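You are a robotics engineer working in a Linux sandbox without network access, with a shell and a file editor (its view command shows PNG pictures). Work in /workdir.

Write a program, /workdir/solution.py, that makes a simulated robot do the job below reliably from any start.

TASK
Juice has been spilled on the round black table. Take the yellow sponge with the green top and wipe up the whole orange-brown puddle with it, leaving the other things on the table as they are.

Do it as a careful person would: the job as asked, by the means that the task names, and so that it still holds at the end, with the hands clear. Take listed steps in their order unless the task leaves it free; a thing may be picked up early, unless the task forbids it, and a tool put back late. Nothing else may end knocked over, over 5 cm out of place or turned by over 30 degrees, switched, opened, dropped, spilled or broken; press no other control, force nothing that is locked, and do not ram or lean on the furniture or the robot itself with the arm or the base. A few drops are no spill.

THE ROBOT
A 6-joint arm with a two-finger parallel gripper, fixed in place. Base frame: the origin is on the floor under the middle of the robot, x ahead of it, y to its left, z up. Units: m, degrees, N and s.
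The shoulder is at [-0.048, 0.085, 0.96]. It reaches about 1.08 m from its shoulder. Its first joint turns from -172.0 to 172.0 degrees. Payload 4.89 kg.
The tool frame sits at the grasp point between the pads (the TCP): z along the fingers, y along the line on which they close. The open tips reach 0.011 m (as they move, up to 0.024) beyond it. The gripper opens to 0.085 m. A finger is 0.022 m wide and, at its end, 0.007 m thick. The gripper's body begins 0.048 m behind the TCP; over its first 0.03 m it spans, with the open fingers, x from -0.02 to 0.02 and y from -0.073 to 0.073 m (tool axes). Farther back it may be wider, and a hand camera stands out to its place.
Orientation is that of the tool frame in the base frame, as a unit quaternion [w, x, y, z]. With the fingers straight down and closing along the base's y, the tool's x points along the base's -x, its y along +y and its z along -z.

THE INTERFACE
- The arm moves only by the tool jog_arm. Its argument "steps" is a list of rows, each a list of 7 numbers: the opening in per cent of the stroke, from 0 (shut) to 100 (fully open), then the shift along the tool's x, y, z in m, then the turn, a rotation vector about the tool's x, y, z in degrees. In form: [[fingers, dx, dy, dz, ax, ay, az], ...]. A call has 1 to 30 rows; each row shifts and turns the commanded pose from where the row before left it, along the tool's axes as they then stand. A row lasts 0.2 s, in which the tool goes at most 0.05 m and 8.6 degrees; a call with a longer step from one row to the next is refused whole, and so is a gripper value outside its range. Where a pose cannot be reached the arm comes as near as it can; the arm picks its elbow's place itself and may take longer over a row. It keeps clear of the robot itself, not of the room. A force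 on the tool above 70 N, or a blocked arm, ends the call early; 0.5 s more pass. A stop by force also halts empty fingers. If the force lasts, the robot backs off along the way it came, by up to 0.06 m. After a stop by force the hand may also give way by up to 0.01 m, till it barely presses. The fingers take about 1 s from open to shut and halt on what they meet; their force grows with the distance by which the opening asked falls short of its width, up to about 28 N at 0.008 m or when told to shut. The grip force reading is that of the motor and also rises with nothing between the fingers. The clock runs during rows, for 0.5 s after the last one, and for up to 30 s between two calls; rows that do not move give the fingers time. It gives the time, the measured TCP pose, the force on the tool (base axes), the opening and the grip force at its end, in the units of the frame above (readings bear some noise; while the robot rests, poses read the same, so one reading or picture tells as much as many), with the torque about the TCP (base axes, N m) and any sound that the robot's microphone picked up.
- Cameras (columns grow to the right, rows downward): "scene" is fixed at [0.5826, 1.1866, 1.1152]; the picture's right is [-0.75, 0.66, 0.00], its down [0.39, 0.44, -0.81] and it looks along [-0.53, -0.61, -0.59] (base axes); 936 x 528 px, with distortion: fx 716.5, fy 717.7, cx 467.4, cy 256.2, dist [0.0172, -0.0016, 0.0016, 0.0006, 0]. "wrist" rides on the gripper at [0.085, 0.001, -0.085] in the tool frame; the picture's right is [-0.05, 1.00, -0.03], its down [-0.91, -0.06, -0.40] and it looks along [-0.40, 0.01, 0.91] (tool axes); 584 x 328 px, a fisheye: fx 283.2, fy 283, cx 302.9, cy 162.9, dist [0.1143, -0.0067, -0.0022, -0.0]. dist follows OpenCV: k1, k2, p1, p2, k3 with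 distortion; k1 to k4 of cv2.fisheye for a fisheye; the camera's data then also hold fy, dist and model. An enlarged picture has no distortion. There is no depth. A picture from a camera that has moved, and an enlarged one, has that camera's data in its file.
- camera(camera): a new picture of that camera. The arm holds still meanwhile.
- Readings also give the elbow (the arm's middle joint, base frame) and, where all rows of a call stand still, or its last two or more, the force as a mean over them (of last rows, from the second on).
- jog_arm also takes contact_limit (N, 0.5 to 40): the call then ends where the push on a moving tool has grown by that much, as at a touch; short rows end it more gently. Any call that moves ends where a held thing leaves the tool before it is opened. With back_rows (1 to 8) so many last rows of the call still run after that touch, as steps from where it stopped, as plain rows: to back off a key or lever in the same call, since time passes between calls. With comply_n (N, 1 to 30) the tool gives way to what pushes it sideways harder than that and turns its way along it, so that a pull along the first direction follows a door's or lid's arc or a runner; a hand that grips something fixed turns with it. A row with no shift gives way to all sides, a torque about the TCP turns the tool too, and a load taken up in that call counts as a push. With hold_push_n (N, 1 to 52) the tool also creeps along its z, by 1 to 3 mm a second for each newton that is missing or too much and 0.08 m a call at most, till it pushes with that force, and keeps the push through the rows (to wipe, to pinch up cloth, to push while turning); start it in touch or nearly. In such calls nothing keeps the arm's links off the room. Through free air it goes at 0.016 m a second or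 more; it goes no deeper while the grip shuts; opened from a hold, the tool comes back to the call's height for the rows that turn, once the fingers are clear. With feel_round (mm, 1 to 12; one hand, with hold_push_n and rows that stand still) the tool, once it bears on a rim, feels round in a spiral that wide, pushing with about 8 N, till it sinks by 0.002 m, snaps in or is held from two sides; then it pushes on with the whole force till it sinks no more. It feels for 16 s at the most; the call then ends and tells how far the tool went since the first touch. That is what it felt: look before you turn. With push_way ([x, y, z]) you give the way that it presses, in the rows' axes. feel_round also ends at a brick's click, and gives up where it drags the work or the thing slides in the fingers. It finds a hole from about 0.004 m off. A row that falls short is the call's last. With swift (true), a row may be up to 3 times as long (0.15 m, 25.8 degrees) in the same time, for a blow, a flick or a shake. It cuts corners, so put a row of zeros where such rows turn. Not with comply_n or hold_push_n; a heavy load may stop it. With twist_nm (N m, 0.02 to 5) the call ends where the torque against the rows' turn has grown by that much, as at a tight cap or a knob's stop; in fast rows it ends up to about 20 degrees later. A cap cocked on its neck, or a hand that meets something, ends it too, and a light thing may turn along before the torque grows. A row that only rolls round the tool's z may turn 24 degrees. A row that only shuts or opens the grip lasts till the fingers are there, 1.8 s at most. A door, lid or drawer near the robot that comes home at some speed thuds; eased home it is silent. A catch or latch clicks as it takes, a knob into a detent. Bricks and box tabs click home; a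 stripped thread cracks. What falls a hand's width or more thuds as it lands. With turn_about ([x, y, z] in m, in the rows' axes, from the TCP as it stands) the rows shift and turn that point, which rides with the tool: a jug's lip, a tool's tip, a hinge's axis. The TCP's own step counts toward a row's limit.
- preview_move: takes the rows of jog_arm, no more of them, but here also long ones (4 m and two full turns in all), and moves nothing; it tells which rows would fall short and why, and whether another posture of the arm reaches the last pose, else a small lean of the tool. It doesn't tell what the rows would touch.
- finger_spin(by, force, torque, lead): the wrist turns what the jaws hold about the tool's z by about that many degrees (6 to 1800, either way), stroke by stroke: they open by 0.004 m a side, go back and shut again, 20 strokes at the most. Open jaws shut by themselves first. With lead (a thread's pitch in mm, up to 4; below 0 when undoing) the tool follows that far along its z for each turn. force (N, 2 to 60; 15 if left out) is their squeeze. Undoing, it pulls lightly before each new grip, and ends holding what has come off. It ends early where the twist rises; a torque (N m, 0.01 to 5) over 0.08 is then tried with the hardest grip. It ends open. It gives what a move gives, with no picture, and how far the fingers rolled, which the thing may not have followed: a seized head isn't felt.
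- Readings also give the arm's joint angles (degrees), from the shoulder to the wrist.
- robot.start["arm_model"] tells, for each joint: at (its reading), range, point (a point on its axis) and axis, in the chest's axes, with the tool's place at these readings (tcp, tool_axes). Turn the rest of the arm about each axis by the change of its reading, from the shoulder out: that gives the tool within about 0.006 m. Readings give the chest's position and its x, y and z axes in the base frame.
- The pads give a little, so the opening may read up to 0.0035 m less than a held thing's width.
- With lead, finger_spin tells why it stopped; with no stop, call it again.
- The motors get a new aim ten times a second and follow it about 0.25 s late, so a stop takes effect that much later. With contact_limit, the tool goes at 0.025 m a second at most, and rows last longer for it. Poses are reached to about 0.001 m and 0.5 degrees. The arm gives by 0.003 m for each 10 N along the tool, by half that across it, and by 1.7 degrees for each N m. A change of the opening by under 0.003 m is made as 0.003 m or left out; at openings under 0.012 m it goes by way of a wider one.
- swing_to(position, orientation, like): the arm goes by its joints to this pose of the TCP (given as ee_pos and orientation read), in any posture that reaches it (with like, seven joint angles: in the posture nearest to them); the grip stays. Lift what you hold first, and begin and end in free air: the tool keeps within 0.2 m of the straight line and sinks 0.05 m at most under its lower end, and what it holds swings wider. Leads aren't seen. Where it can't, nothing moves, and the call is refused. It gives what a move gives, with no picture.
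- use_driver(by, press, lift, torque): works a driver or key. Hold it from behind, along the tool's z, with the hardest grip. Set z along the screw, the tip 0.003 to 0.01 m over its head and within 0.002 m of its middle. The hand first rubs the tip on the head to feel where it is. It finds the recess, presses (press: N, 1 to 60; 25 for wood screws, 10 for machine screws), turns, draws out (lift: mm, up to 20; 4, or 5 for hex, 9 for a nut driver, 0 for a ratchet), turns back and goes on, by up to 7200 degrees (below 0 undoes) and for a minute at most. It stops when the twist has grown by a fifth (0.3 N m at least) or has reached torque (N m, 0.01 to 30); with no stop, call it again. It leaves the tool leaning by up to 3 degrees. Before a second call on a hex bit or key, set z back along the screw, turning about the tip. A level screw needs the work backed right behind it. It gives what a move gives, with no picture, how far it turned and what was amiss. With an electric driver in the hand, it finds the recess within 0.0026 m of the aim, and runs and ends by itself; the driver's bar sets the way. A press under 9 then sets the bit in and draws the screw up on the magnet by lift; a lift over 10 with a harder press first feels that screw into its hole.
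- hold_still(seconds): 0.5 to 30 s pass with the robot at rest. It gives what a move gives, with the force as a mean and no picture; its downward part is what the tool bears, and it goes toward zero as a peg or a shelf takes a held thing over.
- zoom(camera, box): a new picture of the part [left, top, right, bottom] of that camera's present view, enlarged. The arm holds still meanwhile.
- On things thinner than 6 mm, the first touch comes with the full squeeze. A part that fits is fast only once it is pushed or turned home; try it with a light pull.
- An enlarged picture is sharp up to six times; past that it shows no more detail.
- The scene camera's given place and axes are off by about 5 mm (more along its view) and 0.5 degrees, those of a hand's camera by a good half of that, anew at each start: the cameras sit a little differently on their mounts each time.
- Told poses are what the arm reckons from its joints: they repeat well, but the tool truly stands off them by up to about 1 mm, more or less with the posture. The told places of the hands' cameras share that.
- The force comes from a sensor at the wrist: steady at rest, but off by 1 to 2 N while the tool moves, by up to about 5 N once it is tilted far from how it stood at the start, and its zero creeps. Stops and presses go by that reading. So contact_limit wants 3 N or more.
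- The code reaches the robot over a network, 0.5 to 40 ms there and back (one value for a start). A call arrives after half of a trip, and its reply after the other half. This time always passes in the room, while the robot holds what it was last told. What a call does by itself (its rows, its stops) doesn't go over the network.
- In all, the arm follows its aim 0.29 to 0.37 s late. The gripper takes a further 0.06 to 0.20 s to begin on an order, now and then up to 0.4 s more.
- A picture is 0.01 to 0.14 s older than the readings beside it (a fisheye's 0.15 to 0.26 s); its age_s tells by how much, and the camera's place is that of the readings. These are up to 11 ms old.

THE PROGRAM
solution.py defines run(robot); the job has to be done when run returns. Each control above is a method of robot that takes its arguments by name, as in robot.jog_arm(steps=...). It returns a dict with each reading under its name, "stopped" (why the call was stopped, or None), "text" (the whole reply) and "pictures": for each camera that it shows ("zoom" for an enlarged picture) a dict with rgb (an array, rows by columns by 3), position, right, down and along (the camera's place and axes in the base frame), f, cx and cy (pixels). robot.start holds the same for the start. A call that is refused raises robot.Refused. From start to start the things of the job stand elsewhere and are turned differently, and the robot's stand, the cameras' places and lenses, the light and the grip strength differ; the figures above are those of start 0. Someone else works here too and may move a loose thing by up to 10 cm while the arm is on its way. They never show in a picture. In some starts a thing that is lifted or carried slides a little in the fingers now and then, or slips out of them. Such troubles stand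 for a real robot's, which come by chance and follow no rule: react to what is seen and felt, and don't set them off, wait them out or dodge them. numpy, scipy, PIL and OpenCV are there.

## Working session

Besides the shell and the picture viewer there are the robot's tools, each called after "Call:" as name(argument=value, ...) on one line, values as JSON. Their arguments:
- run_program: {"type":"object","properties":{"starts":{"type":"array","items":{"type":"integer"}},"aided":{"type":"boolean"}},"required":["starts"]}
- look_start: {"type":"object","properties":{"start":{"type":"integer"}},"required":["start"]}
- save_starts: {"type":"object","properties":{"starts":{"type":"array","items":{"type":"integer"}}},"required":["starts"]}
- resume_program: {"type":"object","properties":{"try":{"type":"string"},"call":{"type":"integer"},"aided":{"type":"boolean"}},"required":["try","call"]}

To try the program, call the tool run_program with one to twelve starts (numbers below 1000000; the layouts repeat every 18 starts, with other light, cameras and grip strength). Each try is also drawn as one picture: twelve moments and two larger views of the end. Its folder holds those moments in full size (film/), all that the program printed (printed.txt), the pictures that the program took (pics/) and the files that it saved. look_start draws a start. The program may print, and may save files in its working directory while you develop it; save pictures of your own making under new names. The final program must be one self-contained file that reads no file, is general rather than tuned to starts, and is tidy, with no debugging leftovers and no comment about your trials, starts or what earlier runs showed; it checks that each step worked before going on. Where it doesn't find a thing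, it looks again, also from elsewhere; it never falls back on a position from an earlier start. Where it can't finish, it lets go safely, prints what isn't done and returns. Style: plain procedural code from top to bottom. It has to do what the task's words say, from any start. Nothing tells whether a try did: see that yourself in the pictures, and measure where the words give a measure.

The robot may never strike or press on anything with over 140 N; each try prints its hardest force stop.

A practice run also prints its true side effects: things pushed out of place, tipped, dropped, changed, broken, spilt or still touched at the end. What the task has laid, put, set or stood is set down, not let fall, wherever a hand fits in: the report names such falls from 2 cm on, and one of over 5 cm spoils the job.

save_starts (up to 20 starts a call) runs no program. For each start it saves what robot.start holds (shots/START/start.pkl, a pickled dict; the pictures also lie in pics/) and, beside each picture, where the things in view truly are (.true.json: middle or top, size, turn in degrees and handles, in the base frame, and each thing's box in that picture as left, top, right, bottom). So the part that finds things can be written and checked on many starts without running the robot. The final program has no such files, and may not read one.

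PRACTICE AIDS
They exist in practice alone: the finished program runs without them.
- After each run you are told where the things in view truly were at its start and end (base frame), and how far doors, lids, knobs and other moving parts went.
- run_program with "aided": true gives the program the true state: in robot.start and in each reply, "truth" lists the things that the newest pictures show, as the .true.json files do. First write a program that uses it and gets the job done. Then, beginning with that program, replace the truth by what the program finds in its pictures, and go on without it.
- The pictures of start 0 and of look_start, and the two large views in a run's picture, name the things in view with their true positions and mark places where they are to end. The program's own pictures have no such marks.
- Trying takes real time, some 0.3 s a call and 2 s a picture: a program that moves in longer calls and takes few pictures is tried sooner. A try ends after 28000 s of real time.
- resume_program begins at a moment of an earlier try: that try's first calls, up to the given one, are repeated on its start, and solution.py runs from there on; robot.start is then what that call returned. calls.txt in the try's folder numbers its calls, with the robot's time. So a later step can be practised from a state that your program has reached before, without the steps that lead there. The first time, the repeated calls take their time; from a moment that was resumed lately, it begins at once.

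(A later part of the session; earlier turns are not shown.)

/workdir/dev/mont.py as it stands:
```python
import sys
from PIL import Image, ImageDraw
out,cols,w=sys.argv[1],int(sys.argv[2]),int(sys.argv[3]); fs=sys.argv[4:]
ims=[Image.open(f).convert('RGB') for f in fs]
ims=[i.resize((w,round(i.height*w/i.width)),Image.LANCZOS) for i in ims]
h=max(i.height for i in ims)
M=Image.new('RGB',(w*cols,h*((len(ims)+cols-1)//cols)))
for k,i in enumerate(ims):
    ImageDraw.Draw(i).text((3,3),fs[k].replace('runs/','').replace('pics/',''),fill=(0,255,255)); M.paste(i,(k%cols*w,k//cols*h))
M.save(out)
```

View /workdir/pics/z019.png

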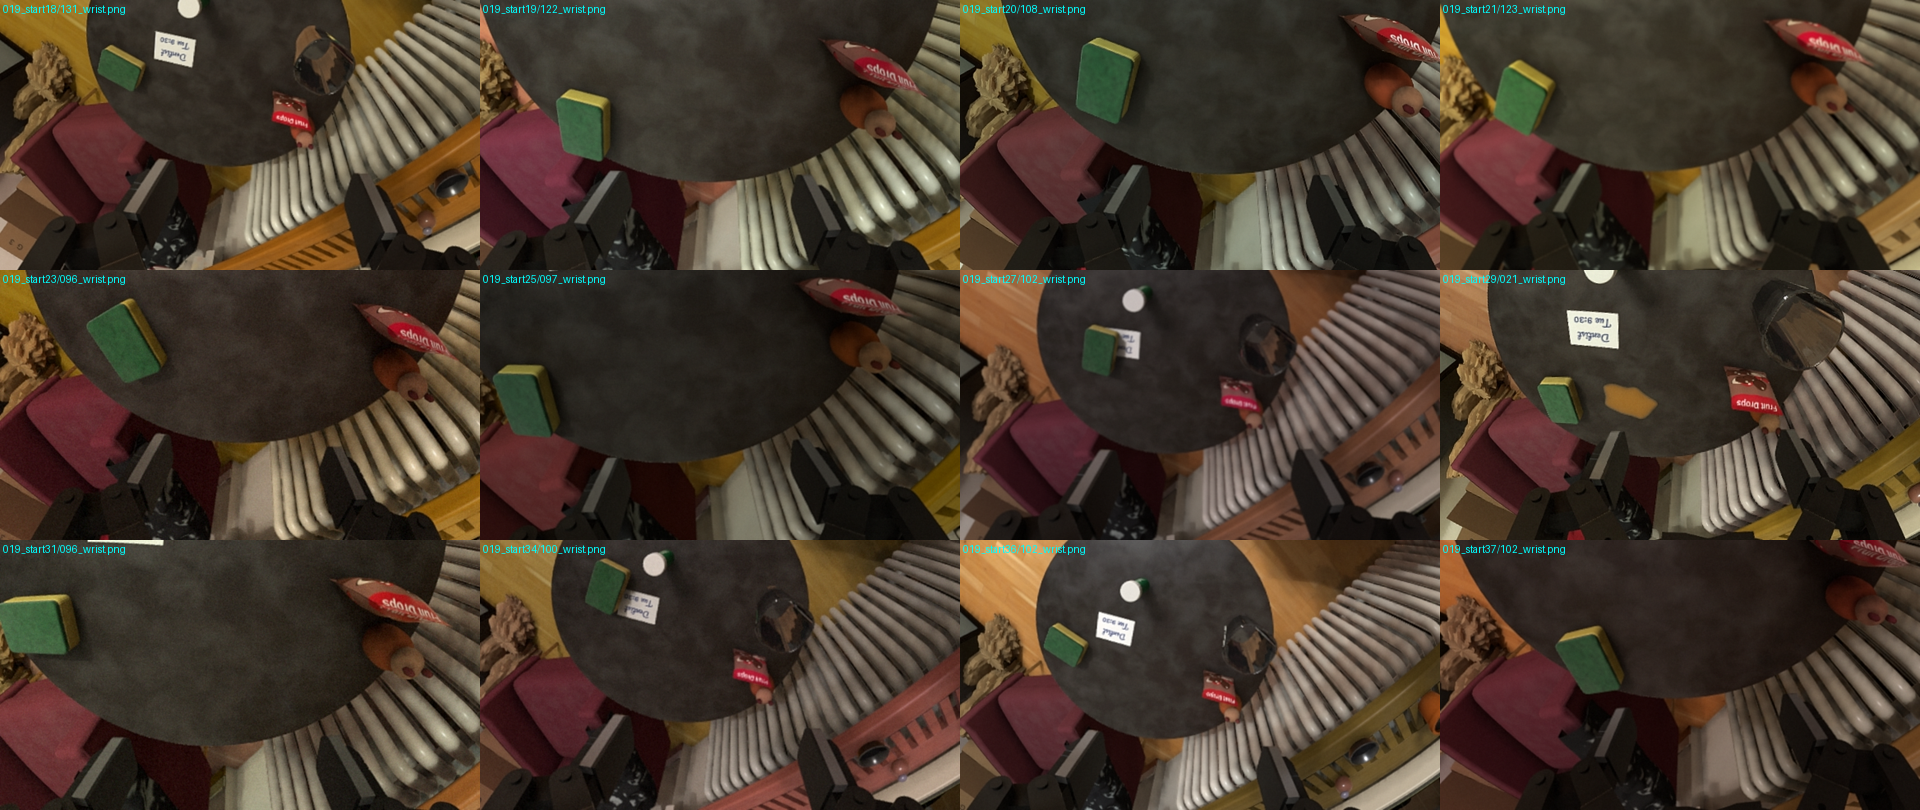

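Call:
run_program(starts=[1000,1001,1002,1003,1004,1005,1006,1007,1008,1009,1010,1011])

```text
start 1000: the program ran to its end; ended at 112 s after 48 calls; force stops 0; side effects: none; picture: runs/020_start1000/film.png
truly, at the start (base frame, m): sponge middle [0.406, 0.752, 0.561]; tube cap middle [0.198, 0.596, 0.623], turned -30.0 degrees; vitamin tube middle [0.198, 0.596, 0.586], turned -30.0 degrees; drinking glass middle [0.009, 0.713, 0.608], turned -40.0 degrees; sweet bag middle [0.067, 0.823, 0.6], turned -25.0 degrees; appointment card middle [0.285, 0.679, 0.545], turned -25.0 degrees; round table middle [0.226, 0.734, 0.27], turned -20.0 degrees; felt fox middle [0.046, 0.895, 0.586], turned -20.0 degrees
truly, at the end (base frame, m): sponge middle [0.406, 0.752, 0.561]; sweet bag middle [0.067, 0.823, 0.6], turned -25.0 degrees; felt fox middle [0.046, 0.895, 0.586], turned -20.0 degrees; appointment card middle [0.285, 0.679, 0.545], turned -25.0 degrees; tube cap middle [0.198, 0.596, 0.623], turned -30.0 degrees; vitamin tube middle [0.198, 0.596, 0.586], turned -30.0 degrees; drinking glass middle [0.009, 0.713, 0.608], turned -40.0 degrees; round table middle [0.226, 0.734, 0.27], turned -20.0 degrees
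The juice is wiped up and the sponge is back on the table.

start 1001: the program ran to its end; ended at 109 s after 48 calls; force stops 0; side effects: none; picture: runs/020_start1001/film.png
truly, at the start (base frame, m): sponge middle [0.333, 0.821, 0.574]; drinking glass middle [-0.061, 0.692, 0.62], turned -32.0 degrees; tube cap middle [0.144, 0.604, 0.636], turned -22.0 degrees; vitamin tube middle [0.144, 0.604, 0.598], turned -22.0 degrees; sweet bag middle [-0.019, 0.809, 0.612], turned -17.0 degrees; felt fox middle [-0.051, 0.878, 0.598], turned -12.0 degrees; appointment card middle [0.217, 0.699, 0.558], turned -17.0 degrees; round table middle [0.151, 0.745, 0.282], turned -12.0 degrees
truly, at the end (base frame, m): sponge middle [0.334, 0.821, 0.574]; sweet bag middle [-0.019, 0.809, 0.612], turned -17.0 degrees; felt fox middle [-0.051, 0.878, 0.598], turned -12.0 degrees; appointment card middle [0.217, 0.699, 0.558], turned -17.0 degrees; tube cap middle [0.144, 0.604, 0.636], turned -22.0 degrees; drinking glass middle [-0.061, 0.692, 0.62], turned -32.0 degrees; vitamin tube middle [0.144, 0.604, 0.598], turned -22.0 degrees; round table middle [0.151, 0.745, 0.282], turned -12.0 degrees
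The juice is wiped up and the sponge is back on the table.

start 1002: the program ran to its end; ended at 117 s after 48 calls; force stops 0; side effects: none; picture: runs/020_start1002/film.png
truly, at the start (base frame, m): sponge middle [0.406, 0.801, 0.556]; tube cap middle [0.17, 0.613, 0.618], turned -29.0 degrees; drinking glass middle [-0.021, 0.727, 0.603], turned -39.0 degrees; vitamin tube middle [0.17, 0.613, 0.581], turned -29.0 degrees; sweet bag middle [0.036, 0.837, 0.595], turned -24.0 degrees; appointment card middle [0.256, 0.697, 0.541], turned -24.0 degrees; felt fox middle [0.013, 0.91, 0.581], turned -19.0 degrees; round table middle [0.196, 0.751, 0.265], turned -19.0 degrees
truly, at the end (base frame, m): sponge middle [0.407, 0.799, 0.556]; sweet bag middle [0.036, 0.837, 0.595], turned -24.0 degrees; felt fox middle [0.013, 0.91, 0.581], turned -19.0 degrees; appointment card middle [0.256, 0.697, 0.541], turned -24.0 degrees; tube cap middle [0.17, 0.613, 0.618], turned -29.0 degrees; vitamin tube middle [0.17, 0.613, 0.581], turned -29.0 degrees; drinking glass middle [-0.021, 0.727, 0.603], turned -39.0 degrees; round table middle [0.196, 0.751, 0.265], turned -19.0 degrees
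The juice is wiped up and the sponge is back on the table.

start 1003: the program ran to its end; ended at 112 s after 47 calls; force stops 0; side effects: none; picture: runs/020_start1003/film.png
truly, at the start (base frame, m): sponge middle [0.486, 0.761, 0.563]
truly, at the end (base frame, m): sponge middle [0.487, 0.763, 0.563]; sweet bag middle [0.112, 0.853, 0.601], turned -27.0 degrees; felt fox middle [0.093, 0.926, 0.587], turned -22.0 degrees; appointment card middle [0.325, 0.703, 0.547], turned -27.0 degrees; tube cap middle [0.236, 0.622, 0.624], turned -32.0 degrees; vitamin tube middle [0.236, 0.622, 0.587], turned -32.0 degrees; drinking glass middle [0.051, 0.745, 0.609], turned -42.0 degrees; round table middle [0.268, 0.759, 0.271], turned -22.0 degrees; black dish middle [-0.13, 1.017, 0.727], turned -31.0 degrees
The juice is wiped up and the sponge is back on the table.

start 1004: the program ran to its end; ended at 118 s after 48 calls; force stops 0; side effects: none; picture: runs/020_start1004/film.png
truly, at the start (base frame, m): sponge middle [0.287, 0.873, 0.569]; tube cap middle [0.098, 0.651, 0.631], turned -18.0 degrees; vitamin tube middle [0.098, 0.651, 0.593], turned -18.0 degrees; appointment card middle [0.166, 0.75, 0.553], turned -13.0 degrees
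truly, at the end (base frame, m): sponge middle [0.279, 0.867, 0.569]; sweet bag middle [-0.077, 0.846, 0.607], turned -13.0 degrees; felt fox middle [-0.113, 0.912, 0.593], turned -8.0 degrees; appointment card middle [0.166, 0.75, 0.553], turned -13.0 degrees; tube cap middle [0.098, 0.651, 0.631], turned -18.0 degrees; drinking glass middle [-0.111, 0.726, 0.615], turned -28.0 degrees; vitamin tube middle [0.098, 0.651, 0.593], turned -18.0 degrees; round table middle [0.096, 0.792, 0.277], turned -8.0 degrees
The juice is wiped up and the sponge is back on the table.

start 1005: the program ran to its end; ended at 177 s after 81 calls; force stops 0; side effects: none; picture: runs/020_start1005/film.png
truly, at the start (base frame, m): sponge middle [0.243, 0.954, 0.559]; tube cap middle [0.058, 0.668, 0.621], turned -20.0 degrees; vitamin tube middle [0.058, 0.668, 0.584], turned -20.0 degrees; appointment card middle [0.128, 0.765, 0.543], turned -15.0 degrees
truly, at the end (base frame, m): sponge middle [0.239, 0.921, 0.559]; sweet bag middle [-0.113, 0.867, 0.598], turned -15.0 degrees; felt fox middle [-0.147, 0.934, 0.584], turned -10.0 degrees; appointment card middle [0.128, 0.765, 0.543], turned -15.0 degrees; tube cap middle [0.058, 0.668, 0.621], turned -20.0 degrees; vitamin tube middle [0.058, 0.668, 0.584], turned -20.0 degrees; drinking glass middle [-0.15, 0.748, 0.605], turned -30.0 degrees; round table middle [0.06, 0.809, 0.268], turned -10.0 degrees
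The juice is wiped up and the sponge is back on the table.

start 1006: the program ran to its end; ended at 129 s after 51 calls; force stops 0; side effects: none; picture: runs/020_start1006/film.png
truly, at the start (base frame, m): sponge middle [0.275, 0.778, 0.572]; tube cap middle [0.084, 0.66, 0.634], turned -20.0 degrees; vitamin tube middle [0.084, 0.66, 0.596], turned -20.0 degrees; appointment card middle [0.156, 0.757, 0.556], turned -15.0 degrees; drinking glass middle [-0.122, 0.744, 0.618], turned -30.0 degrees; round table middle [0.089, 0.801, 0.28], turned -10.0 degrees
truly, at the end (base frame, m): sponge middle [0.275, 0.78, 0.572]; tube cap middle [0.084, 0.66, 0.634], turned -20.0 degrees; drinking glass middle [-0.122, 0.744, 0.618], turned -30.0 degrees; vitamin tube middle [0.084, 0.66, 0.596], turned -20.0 degrees; sweet bag middle [-0.083, 0.862, 0.61], turned -15.0 degrees; felt fox middle [-0.116, 0.93, 0.596], turned -10.0 degrees; appointment card middle [0.156, 0.757, 0.556], turned -15.0 degrees
The juice is wiped up and the sponge is back on the table.

start 1007: the program ran to its end; ended at 115 s after 47 calls; force stops 0; side effects: none; picture: runs/020_start1007/film.png
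truly, at the start (base frame, m): sponge middle [0.333, 0.815, 0.575]; tube cap middle [0.116, 0.619, 0.637], turned -26.0 degrees; vitamin tube middle [0.116, 0.619, 0.6], turned -26.0 degrees; appointment card middle [0.196, 0.708, 0.56], turned -21.0 degrees
truly, at the end (base frame, m): sponge middle [0.333, 0.815, 0.575]; sweet bag middle [-0.032, 0.835, 0.614], turned -21.0 degrees; tube cap middle [0.116, 0.619, 0.637], turned -26.0 degrees; appointment card middle [0.196, 0.708, 0.56], turned -21.0 degrees; felt fox middle [-0.058, 0.906, 0.6], turned -16.0 degrees; vitamin tube middle [0.116, 0.619, 0.6], turned -26.0 degrees; drinking glass middle [-0.081, 0.721, 0.622], turned -36.0 degrees; round table middle [0.133, 0.758, 0.284], turned -16.0 degrees
The juice is wiped up and the sponge is back on the table.

start 1008: the program ran to its end; ended at 120 s after 51 calls; force stops 0; side effects: none; picture: runs/020_start1008/film.png
truly, at the start (base frame, m): sponge middle [0.285, 0.808, 0.568]; tube cap middle [0.088, 0.677, 0.63], turned -20.0 degrees; vitamin tube middle [0.088, 0.677, 0.593], turned -20.0 degrees
truly, at the end (base frame, m): sponge middle [0.285, 0.808, 0.568]; tube cap middle [0.088, 0.677, 0.63], turned -20.0 degrees; drinking glass middle [-0.119, 0.757, 0.615], turned -30.0 degrees; vitamin tube middle [0.088, 0.677, 0.593], turned -20.0 degrees; sweet bag middle [-0.082, 0.876, 0.607], turned -15.0 degrees; felt fox middle [-0.116, 0.944, 0.593], turned -10.0 degrees; appointment card middle [0.158, 0.774, 0.552], turned -15.0 degrees
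The juice is wiped up and the sponge is back on the table.

start 1009: the program ran to its end; ended at 116 s after 48 calls; force stops 0; side effects: none; picture: runs/020_start1009/film.png
truly, at the start (base frame, m): sponge middle [0.214, 0.943, 0.562]
truly, at the end (base frame, m): sponge middle [0.215, 0.943, 0.562]; sweet bag middle [-0.133, 0.844, 0.6], turned -15.0 degrees; tube cap middle [0.037, 0.645, 0.624], turned -20.0 degrees; appointment card middle [0.108, 0.742, 0.546], turned -15.0 degrees; felt fox middle [-0.167, 0.912, 0.586], turned -10.0 degrees; vitamin tube middle [0.037, 0.645, 0.586], turned -20.0 degrees; drinking glass middle [-0.17, 0.726, 0.608], turned -30.0 degrees; round table middle [0.04, 0.786, 0.27], turned -10.0 degrees; black dish middle [-0.423, 0.935, 0.726], turned 7.0 degrees
The juice is wiped up and the sponge is back on the table.

start 1010: the program ran to its end; ended at 115 s after 48 calls; force stops 0; side effects: none; picture: runs/020_start1010/film.png
truly, at the start (base frame, m): sponge middle [0.414, 0.752, 0.558]
truly, at the end (base frame, m): sponge middle [0.413, 0.753, 0.558]; sweet bag middle [0.078, 0.791, 0.597], turned -26.0 degrees; felt fox middle [0.058, 0.864, 0.583], turned -21.0 degrees; appointment card middle [0.295, 0.646, 0.542], turned -26.0 degrees; tube cap middle [0.208, 0.564, 0.62], turned -31.0 degrees; vitamin tube middle [0.208, 0.564, 0.583], turned -31.0 degrees; drinking glass middle [0.019, 0.682, 0.605], turned -41.0 degrees; round table middle [0.237, 0.702, 0.267], turned -21.0 degrees
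The juice is wiped up and the sponge is back on the table.

start 1011: the program ran to its end; ended at 111 s after 48 calls; force stops 0; side effects: none; picture: runs/020_start1011/film.png
truly, at the start (base frame, m): sponge middle [0.381, 0.855, 0.561]; tube cap middle [0.158, 0.626, 0.622], turned -25.0 degrees; vitamin tube middle [0.158, 0.626, 0.585], turned -25.0 degrees; drinking glass middle [-0.04, 0.727, 0.607], turned -35.0 degrees; appointment card middle [0.237, 0.716, 0.545], turned -20.0 degrees; sweet bag middle [0.009, 0.842, 0.599], turned -20.0 degrees; round table middle [0.174, 0.766, 0.269], turned -15.0 degrees; felt fox middle [-0.018, 0.913, 0.585], turned -15.0 degrees
truly, at the end (base frame, m): sponge middle [0.381, 0.855, 0.561]; sweet bag middle [0.009, 0.842, 0.599], turned -20.0 degrees; felt fox middle [-0.018, 0.913, 0.585], turned -15.0 degrees; appointment card middle [0.237, 0.716, 0.545], turned -20.0 degrees; tube cap middle [0.158, 0.626, 0.622], turned -25.0 degrees; drinking glass middle [-0.04, 0.727, 0.607], turned -35.0 degrees; vitamin tube middle [0.158, 0.626, 0.585], turned -25.0 degrees; round table middle [0.174, 0.766, 0.269], turned -15.0 degrees; black dish middle [-0.237, 0.978, 0.725], turned -29.0 degrees
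The juice is wiped up and the sponge is back on the table.
```

```bash
cd /workdir && ls runs/020_start1000 runs/020_start1000/film runs/020_start1000/pics | head -70; python3 dev/mont.py pics/z020.png 4 480 $(for r in $(ls runs | grep ^020); do ls runs/$r/pics/*wrist.png | tail -1; done)
```

```text
runs/020_start1000:
calls.txt
film
film.png
pics
printed.txt
solution.py

runs/020_start1000/film:
00_0s.png
01_6s.png
02_20s.png
03_26s.png
04_38s.png
05_54s.png
06_65s.png
07_77s.png
08_88s.png
09_93s.png
10_104s.png
11_112s.png

runs/020_start1000/pics:
000_scene.json
000_scene.png
000_wrist.json
000_wrist.png
001_scene.json
001_scene.png
003_wrist.json
003_wrist.png
006_wrist.json
006_wrist.png
014_wrist.json
014_wrist.png
016_wrist.json
016_wrist.png
022_wrist.json
022_wrist.png
051_wrist.json
051_wrist.png
064_wrist.json
064_wrist.png
066_wrist.json
066_wrist.png
```

View /workdir/pics/z020.png

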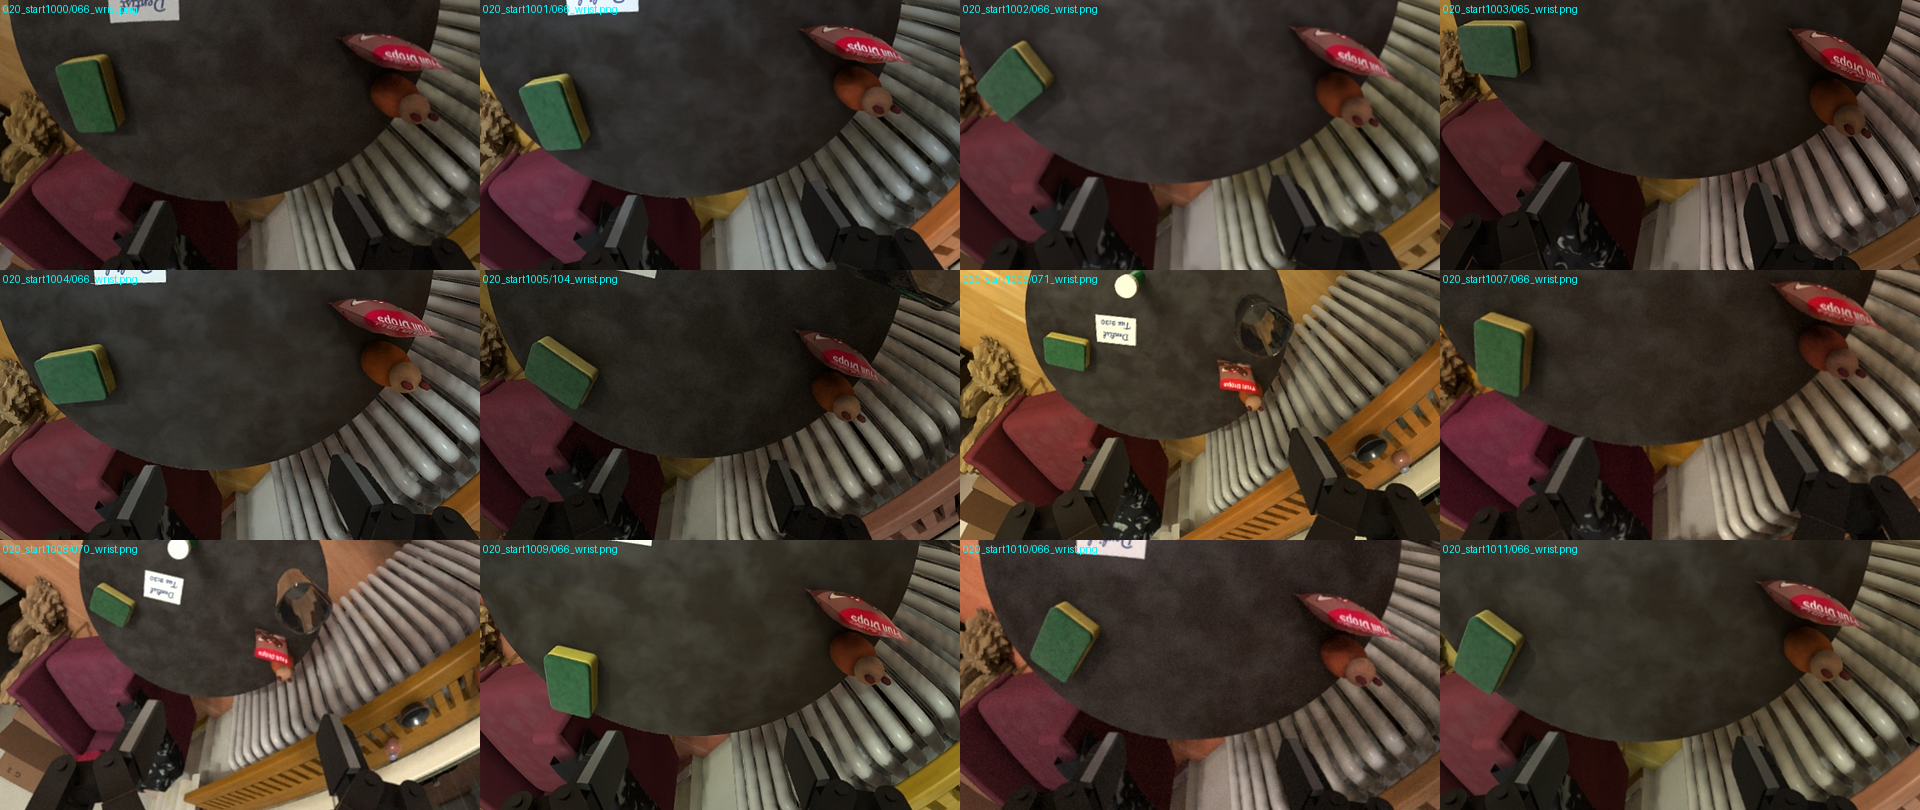

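View /workdir/runs/020_start1005/film.png

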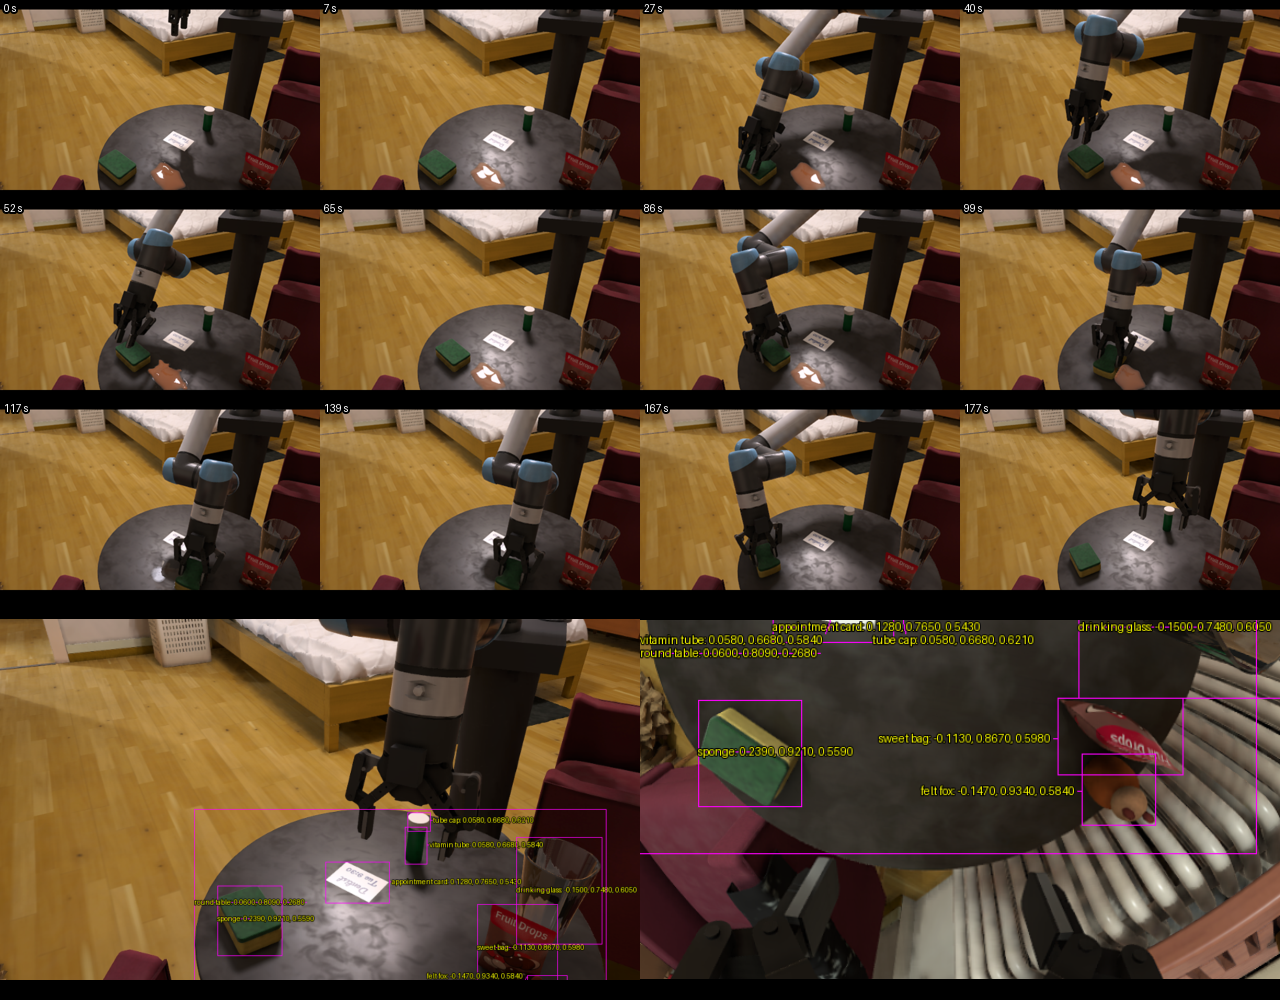

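Call:
run_program(starts=[1012,1013,1014,1015,1016,1017,54321,77774,123456,400004,654327,987651])

```text
start 1012: the program ran to its end; ended at 110 s after 46 calls; force stops 0; side effects: none; picture: runs/021_start1012/film.png
truly, at the start (base frame, m): sponge middle [0.474, 0.852, 0.559]; tube cap middle [0.228, 0.637, 0.621], turned -32.0 degrees; vitamin tube middle [0.228, 0.637, 0.583], turned -32.0 degrees
truly, at the end (base frame, m): sponge middle [0.472, 0.851, 0.559]; sweet bag middle [0.105, 0.868, 0.597], turned -27.0 degrees; felt fox middle [0.086, 0.941, 0.583], turned -22.0 degrees; appointment card middle [0.318, 0.717, 0.543], turned -27.0 degrees; tube cap middle [0.228, 0.637, 0.621], turned -32.0 degrees; drinking glass middle [0.043, 0.76, 0.605], turned -42.0 degrees; vitamin tube middle [0.228, 0.637, 0.583], turned -32.0 degrees; round table middle [0.261, 0.774, 0.267], turned -22.0 degrees
The juice is wiped up and the sponge is back on the table.

start 1013: the program ran to its end; ended at 113 s after 48 calls; force stops 0; side effects: none; picture: runs/021_start1013/film.png
truly, at the start (base frame, m): sponge middle [0.29, 0.854, 0.575]; tube cap middle [0.106, 0.639, 0.637], turned -20.0 degrees; vitamin tube middle [0.106, 0.639, 0.6], turned -20.0 degrees; appointment card middle [0.177, 0.736, 0.559], turned -15.0 degrees; drinking glass middle [-0.1, 0.722, 0.621], turned -30.0 degrees
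truly, at the end (base frame, m): sponge middle [0.29, 0.855, 0.575]; sweet bag middle [-0.062, 0.84, 0.614], turned -15.0 degrees; felt fox middle [-0.095, 0.908, 0.6], turned -10.0 degrees; appointment card middle [0.177, 0.736, 0.559], turned -15.0 degrees; tube cap middle [0.106, 0.639, 0.637], turned -20.0 degrees; vitamin tube middle [0.106, 0.639, 0.6], turned -20.0 degrees; drinking glass middle [-0.1, 0.722, 0.621], turned -30.0 degrees; round table middle [0.11, 0.78, 0.284], turned -10.0 degrees
The juice is wiped up and the sponge is back on the table.

start 1014: the program ran to its end; ended at 112 s after 47 calls; force stops 0; side effects: none; picture: runs/021_start1014/film.png
truly, at the start (base frame, m): sponge middle [0.464, 0.774, 0.562]; tube cap middle [0.232, 0.587, 0.624], turned -32.0 degrees; vitamin tube middle [0.232, 0.587, 0.587], turned -32.0 degrees; drinking glass middle [0.046, 0.708, 0.609], turned -42.0 degrees; sweet bag middle [0.107, 0.817, 0.601], turned -27.0 degrees; appointment card middle [0.321, 0.667, 0.547], turned -27.0 degrees
truly, at the end (base frame, m): sponge middle [0.464, 0.775, 0.562]; sweet bag middle [0.107, 0.817, 0.601], turned -27.0 degrees; felt fox middle [0.087, 0.89, 0.587], turned -22.0 degrees; appointment card middle [0.321, 0.667, 0.547], turned -27.0 degrees; tube cap middle [0.232, 0.587, 0.624], turned -32.0 degrees; vitamin tube middle [0.232, 0.587, 0.587], turned -32.0 degrees; drinking glass middle [0.046, 0.708, 0.609], turned -42.0 degrees; round table middle [0.263, 0.724, 0.271], turned -22.0 degrees; black dish middle [-0.141, 1.022, 0.727], turned -75.0 degrees
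The juice is wiped up and the sponge is back on the table.

start 1015: the program ran to its end; ended at 113 s after 49 calls; force stops 0; side effects: none; picture: runs/021_start1015/film.png
truly, at the start (base frame, m): sponge middle [0.384, 0.88, 0.561]; tube cap middle [0.168, 0.64, 0.623], turned -23.0 degrees
truly, at the end (base frame, m): sponge middle [0.384, 0.88, 0.561]; sweet bag middle [0.011, 0.85, 0.6], turned -18.0 degrees; felt fox middle [-0.018, 0.92, 0.586], turned -13.0 degrees; appointment card middle [0.244, 0.733, 0.545], turned -18.0 degrees; tube cap middle [0.168, 0.64, 0.623], turned -23.0 degrees; drinking glass middle [-0.034, 0.734, 0.608], turned -33.0 degrees; vitamin tube middle [0.168, 0.64, 0.586], turned -23.0 degrees; round table middle [0.179, 0.78, 0.27], turned -13.0 degrees; black dish middle [-0.224, 0.99, 0.726], turned -12.0 degrees
The juice is wiped up and the sponge is back on the table.

start 1016: the program ran to its end; ended at 116 s after 48 calls; force stops 0; side effects: none; picture: runs/021_start1016/film.png
truly, at the start (base frame, m): sponge middle [0.371, 0.762, 0.569]
truly, at the end (base frame, m): sponge middle [0.372, 0.761, 0.569]; sweet bag middle [0.02, 0.802, 0.608], turned -23.0 degrees; felt fox middle [-0.004, 0.874, 0.594], turned -18.0 degrees; appointment card middle [0.244, 0.668, 0.553], turned -23.0 degrees; tube cap middle [0.16, 0.581, 0.631], turned -28.0 degrees; vitamin tube middle [0.16, 0.581, 0.594], turned -28.0 degrees; drinking glass middle [-0.034, 0.69, 0.616], turned -38.0 degrees; round table middle [0.182, 0.72, 0.278], turned -18.0 degrees; black dish middle [-0.226, 0.978, 0.734], turned 8.0 degrees
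The juice is wiped up and the sponge is back on the table.

start 1017: the program ran to its end; ended at 123 s after 51 calls; force stops 0; side effects: none; picture: runs/021_start1017/film.png
truly, at the start (base frame, m): sponge middle [0.288, 0.802, 0.563]; drinking glass middle [-0.115, 0.759, 0.609], turned -31.0 degrees; tube cap middle [0.091, 0.673, 0.625], turned -21.0 degrees; vitamin tube middle [0.091, 0.673, 0.587], turned -21.0 degrees; sweet bag middle [-0.075, 0.876, 0.601], turned -16.0 degrees; felt fox middle [-0.108, 0.945, 0.587], turned -11.0 degrees; flower pot middle [-0.518, 0.823, 0.789], turned -41.0 degrees
truly, at the end (base frame, m): sponge middle [0.289, 0.801, 0.563]; tube cap middle [0.091, 0.673, 0.625], turned -21.0 degrees; drinking glass middle [-0.115, 0.759, 0.609], turned -31.0 degrees; vitamin tube middle [0.091, 0.673, 0.587], turned -21.0 degrees; sweet bag middle [-0.075, 0.876, 0.601], turned -16.0 degrees; felt fox middle [-0.108, 0.945, 0.587], turned -11.0 degrees; appointment card middle [0.163, 0.769, 0.547], turned -16.0 degrees
The juice is wiped up and the sponge is back on the table.

start 54321: the program ran to its end; ended at 186 s after 88 calls; force stops 0; side effects: none; picture: runs/021_start54321/film.png
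truly, at the start (base frame, m): sponge middle [0.243, 0.954, 0.571]; tube cap middle [0.058, 0.668, 0.632], turned -19.0 degrees; vitamin tube middle [0.058, 0.668, 0.595], turned -19.0 degrees; appointment card middle [0.128, 0.765, 0.555], turned -14.0 degrees; drinking glass middle [-0.15, 0.748, 0.617], turned -29.0 degrees
truly, at the end (base frame, m): sponge middle [0.243, 0.926, 0.571]; sweet bag middle [-0.113, 0.866, 0.609], turned -14.0 degrees; felt fox middle [-0.147, 0.934, 0.595], turned -9.0 degrees; appointment card middle [0.128, 0.765, 0.555], turned -14.0 degrees; tube cap middle [0.058, 0.668, 0.632], turned -19.0 degrees; vitamin tube middle [0.058, 0.668, 0.595], turned -19.0 degrees; drinking glass middle [-0.15, 0.748, 0.617], turned -29.0 degrees; round table middle [0.06, 0.809, 0.279], turned -9.0 degrees
The juice is wiped up and the sponge is back on the table.

start 77774: the program ran to its end; ended at 120 s after 48 calls; force stops 0; side effects: none; picture: runs/021_start77774/film.png
truly, at the start (base frame, m): sponge middle [0.287, 0.873, 0.57]; tube cap middle [0.097, 0.651, 0.632], turned -18.0 degrees; drinking glass middle [-0.112, 0.726, 0.616], turned -28.0 degrees; vitamin tube middle [0.097, 0.651, 0.594], turned -18.0 degrees; sweet bag middle [-0.078, 0.845, 0.608], turned -13.0 degrees; appointment card middle [0.165, 0.75, 0.554], turned -13.0 degrees
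truly, at the end (base frame, m): sponge middle [0.277, 0.865, 0.57]; sweet bag middle [-0.078, 0.845, 0.608], turned -13.0 degrees; felt fox middle [-0.114, 0.912, 0.594], turned -8.0 degrees; appointment card middle [0.165, 0.75, 0.554], turned -13.0 degrees; tube cap middle [0.097, 0.651, 0.632], turned -18.0 degrees; drinking glass middle [-0.112, 0.726, 0.616], turned -28.0 degrees; vitamin tube middle [0.097, 0.651, 0.594], turned -18.0 degrees; round table middle [0.096, 0.792, 0.278], turned -8.0 degrees
The juice is wiped up and the sponge is back on the table.

start 123456: the program ran to its end; ended at 115 s after 47 calls; force stops 0; side effects: none; picture: runs/021_start123456/film.png
truly, at the start (base frame, m): sponge middle [0.407, 0.801, 0.568]; drinking glass middle [-0.02, 0.727, 0.614], turned -39.0 degrees; flower pot middle [-0.41, 0.849, 0.794], turned -49.0 degrees; sweet bag middle [0.036, 0.837, 0.606], turned -24.0 degrees; tube cap middle [0.17, 0.613, 0.629], turned -29.0 degrees; clay bird middle [-0.278, 0.988, 0.745], turned -55.0 degrees; vitamin tube middle [0.17, 0.613, 0.592], turned -29.0 degrees
truly, at the end (base frame, m): sponge middle [0.408, 0.798, 0.568]; sweet bag middle [0.036, 0.837, 0.606], turned -24.0 degrees; felt fox middle [0.014, 0.91, 0.592], turned -19.0 degrees; appointment card middle [0.256, 0.697, 0.552], turned -24.0 degrees; tube cap middle [0.17, 0.613, 0.629], turned -29.0 degrees; vitamin tube middle [0.17, 0.613, 0.592], turned -29.0 degrees; drinking glass middle [-0.02, 0.727, 0.614], turned -39.0 degrees; round table middle [0.196, 0.751, 0.276], turned -19.0 degrees
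The juice is wiped up and the sponge is back on the table.

start 400004: the program ran to its end; ended at 116 s after 47 calls; force stops 0; side effects: none; picture: runs/021_start400004/film.png
truly, at the start (base frame, m): sponge middle [0.37, 0.762, 0.568]; tube cap middle [0.16, 0.581, 0.63], turned -28.0 degrees; appointment card middle [0.243, 0.668, 0.552], turned -23.0 degrees
truly, at the end (base frame, m): sponge middle [0.371, 0.759, 0.568]; sweet bag middle [0.019, 0.802, 0.607], turned -23.0 degrees; felt fox middle [-0.005, 0.874, 0.593], turned -18.0 degrees; appointment card middle [0.243, 0.668, 0.552], turned -23.0 degrees; tube cap middle [0.16, 0.581, 0.63], turned -28.0 degrees; vitamin tube middle [0.16, 0.581, 0.593], turned -28.0 degrees; drinking glass middle [-0.034, 0.69, 0.615], turned -38.0 degrees; round table middle [0.182, 0.72, 0.277], turned -18.0 degrees; black dish middle [-0.226, 0.978, 0.733], turned 8.0 degrees
The juice is wiped up and the sponge is back on the table.

start 654327: the program ran to its end; ended at 117 s after 48 calls; force stops 0; side effects: none; picture: runs/021_start654327/film.png
truly, at the start (base frame, m): sponge middle [0.288, 0.802, 0.562]; drinking glass middle [-0.115, 0.758, 0.608], turned -31.0 degrees; tube cap middle [0.09, 0.673, 0.624], turned -21.0 degrees; vitamin tube middle [0.09, 0.673, 0.586], turned -21.0 degrees; sweet bag middle [-0.075, 0.876, 0.6], turned -16.0 degrees; felt fox middle [-0.108, 0.945, 0.586], turned -11.0 degrees; appointment card middle [0.163, 0.769, 0.546], turned -16.0 degrees
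truly, at the end (base frame, m): sponge middle [0.289, 0.802, 0.562]; sweet bag middle [-0.075, 0.876, 0.6], turned -16.0 degrees; felt fox middle [-0.108, 0.945, 0.586], turned -11.0 degrees; appointment card middle [0.163, 0.769, 0.546], turned -16.0 degrees; tube cap middle [0.09, 0.673, 0.624], turned -21.0 degrees; vitamin tube middle [0.09, 0.673, 0.586], turned -21.0 degrees; drinking glass middle [-0.115, 0.758, 0.608], turned -31.0 degrees; round table middle [0.096, 0.814, 0.27], turned -11.0 degrees
The juice is wiped up and the sponge is back on the table.

start 987651: the program ran to its end; ended at 122 s after 50 calls; force stops 0; side effects: none; picture: runs/021_start987651/film.png
truly, at the start (base frame, m): sponge middle [0.288, 0.802, 0.566]
truly, at the end (base frame, m): sponge middle [0.288, 0.802, 0.566]; tube cap middle [0.09, 0.673, 0.628], turned -21.0 degrees; drinking glass middle [-0.115, 0.758, 0.612], turned -31.0 degrees; vitamin tube middle [0.09, 0.673, 0.59], turned -21.0 degrees; sweet bag middle [-0.075, 0.876, 0.604], turned -16.0 degrees; felt fox middle [-0.108, 0.945, 0.59], turned -11.0 degrees; appointment card middle [0.163, 0.769, 0.55], turned -16.0 degrees
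The juice is wiped up and the sponge is back on the table.
```

```bash
cd /workdir && python3 dev/mont.py pics/z021.png 4 480 $(for r in $(ls runs | grep ^021); do ls runs/$r/pics/*wrist.png | tail -1; done)
python3 dev/mont.py pics/z021f.png 4 480 $(for r in $(ls runs | grep ^021); do ls runs/$r/film/*.png | tail -1; done)
for r in $(ls runs | grep -E '^02[01]'); do cmp runs/$r/solution.py solution.py; done; echo compared
cat runs/021_start54321/calls.txt | cut -c1-150 | head -100
```

```text
compared
1 0.0 s camera
2 3.8 s jog_arm
3 3.8 s camera
4 6.3 s jog_arm
5 6.3 s camera
6 9.9 s jog_arm
7 14.5 s jog_arm
8 16.1 s jog_arm
9 18.1 s jog_arm
10 20.0 s jog_arm
11 22.6 s jog_arm
12 22.6 s camera
13 24.5 s jog_arm
14 26.4 s jog_arm
15 27.6 s jog_arm
16 28.8 s jog_arm
17 30.1 s jog_arm
18 32.3 s jog_arm
19 34.5 s jog_arm
20 36.1 s jog_arm
21 38.0 s jog_arm
22 38.0 s camera
23 39.7 s jog_arm
24 41.5 s jog_arm
25 42.8 s jog_arm
26 44.0 s jog_arm
27 46.4 s jog_arm
28 48.6 s jog_arm
29 50.3 s jog_arm
30 52.1 s jog_arm
31 52.1 s camera
32 53.8 s jog_arm
33 55.6 s jog_arm
34 56.9 s jog_arm
35 58.1 s jog_arm
36 60.3 s jog_arm
37 62.5 s jog_arm
38 64.2 s jog_arm
39 66.0 s jog_arm
40 66.0 s camera
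41 68.1 s jog_arm
42 69.7 s jog_arm
43 72.3 s jog_arm
44 72.4 s camera
45 74.8 s jog_arm
46 74.8 s camera
47 78.5 s jog_arm
48 83.2 s jog_arm
49 84.8 s jog_arm
50 86.7 s jog_arm
51 89.9 s jog_arm
52 89.9 s camera
53 91.5 s jog_arm
54 91.6 s camera
55 93.0 s jog_arm
56 95.7 s jog_arm
57 97.7 s jog_arm
58 99.3 s jog_arm
59 99.3 s camera
60 100.6 s jog_arm
61 103.7 s jog_arm
62 105.5 s jog_arm
63 106.9 s jog_arm
64 108.2 s jog_arm
65 113.0 s jog_arm
66 118.8 s jog_arm
67 124.6 s jog_arm
68 130.5 s jog_arm
69 136.3 s jog_arm
70 142.1 s jog_arm
71 148.0 s jog_arm
72 153.8 s jog_arm
73 159.6 s jog_arm
74 165.4 s jog_arm
75 167.1 s jog_arm
76 167.1 s camera
77 168.4 s jog_arm
78 171.1 s jog_arm
79 172.3 s jog_arm
80 173.9 s jog_arm
81 175.1 s jog_arm
82 176.4 s jog_arm
83 178.2 s jog_arm
84 181.0 s jog_arm
85 183.7 s jog_arm
86 183.7 s camera
87 185.7 s jog_arm
88 185.7 s camera
```

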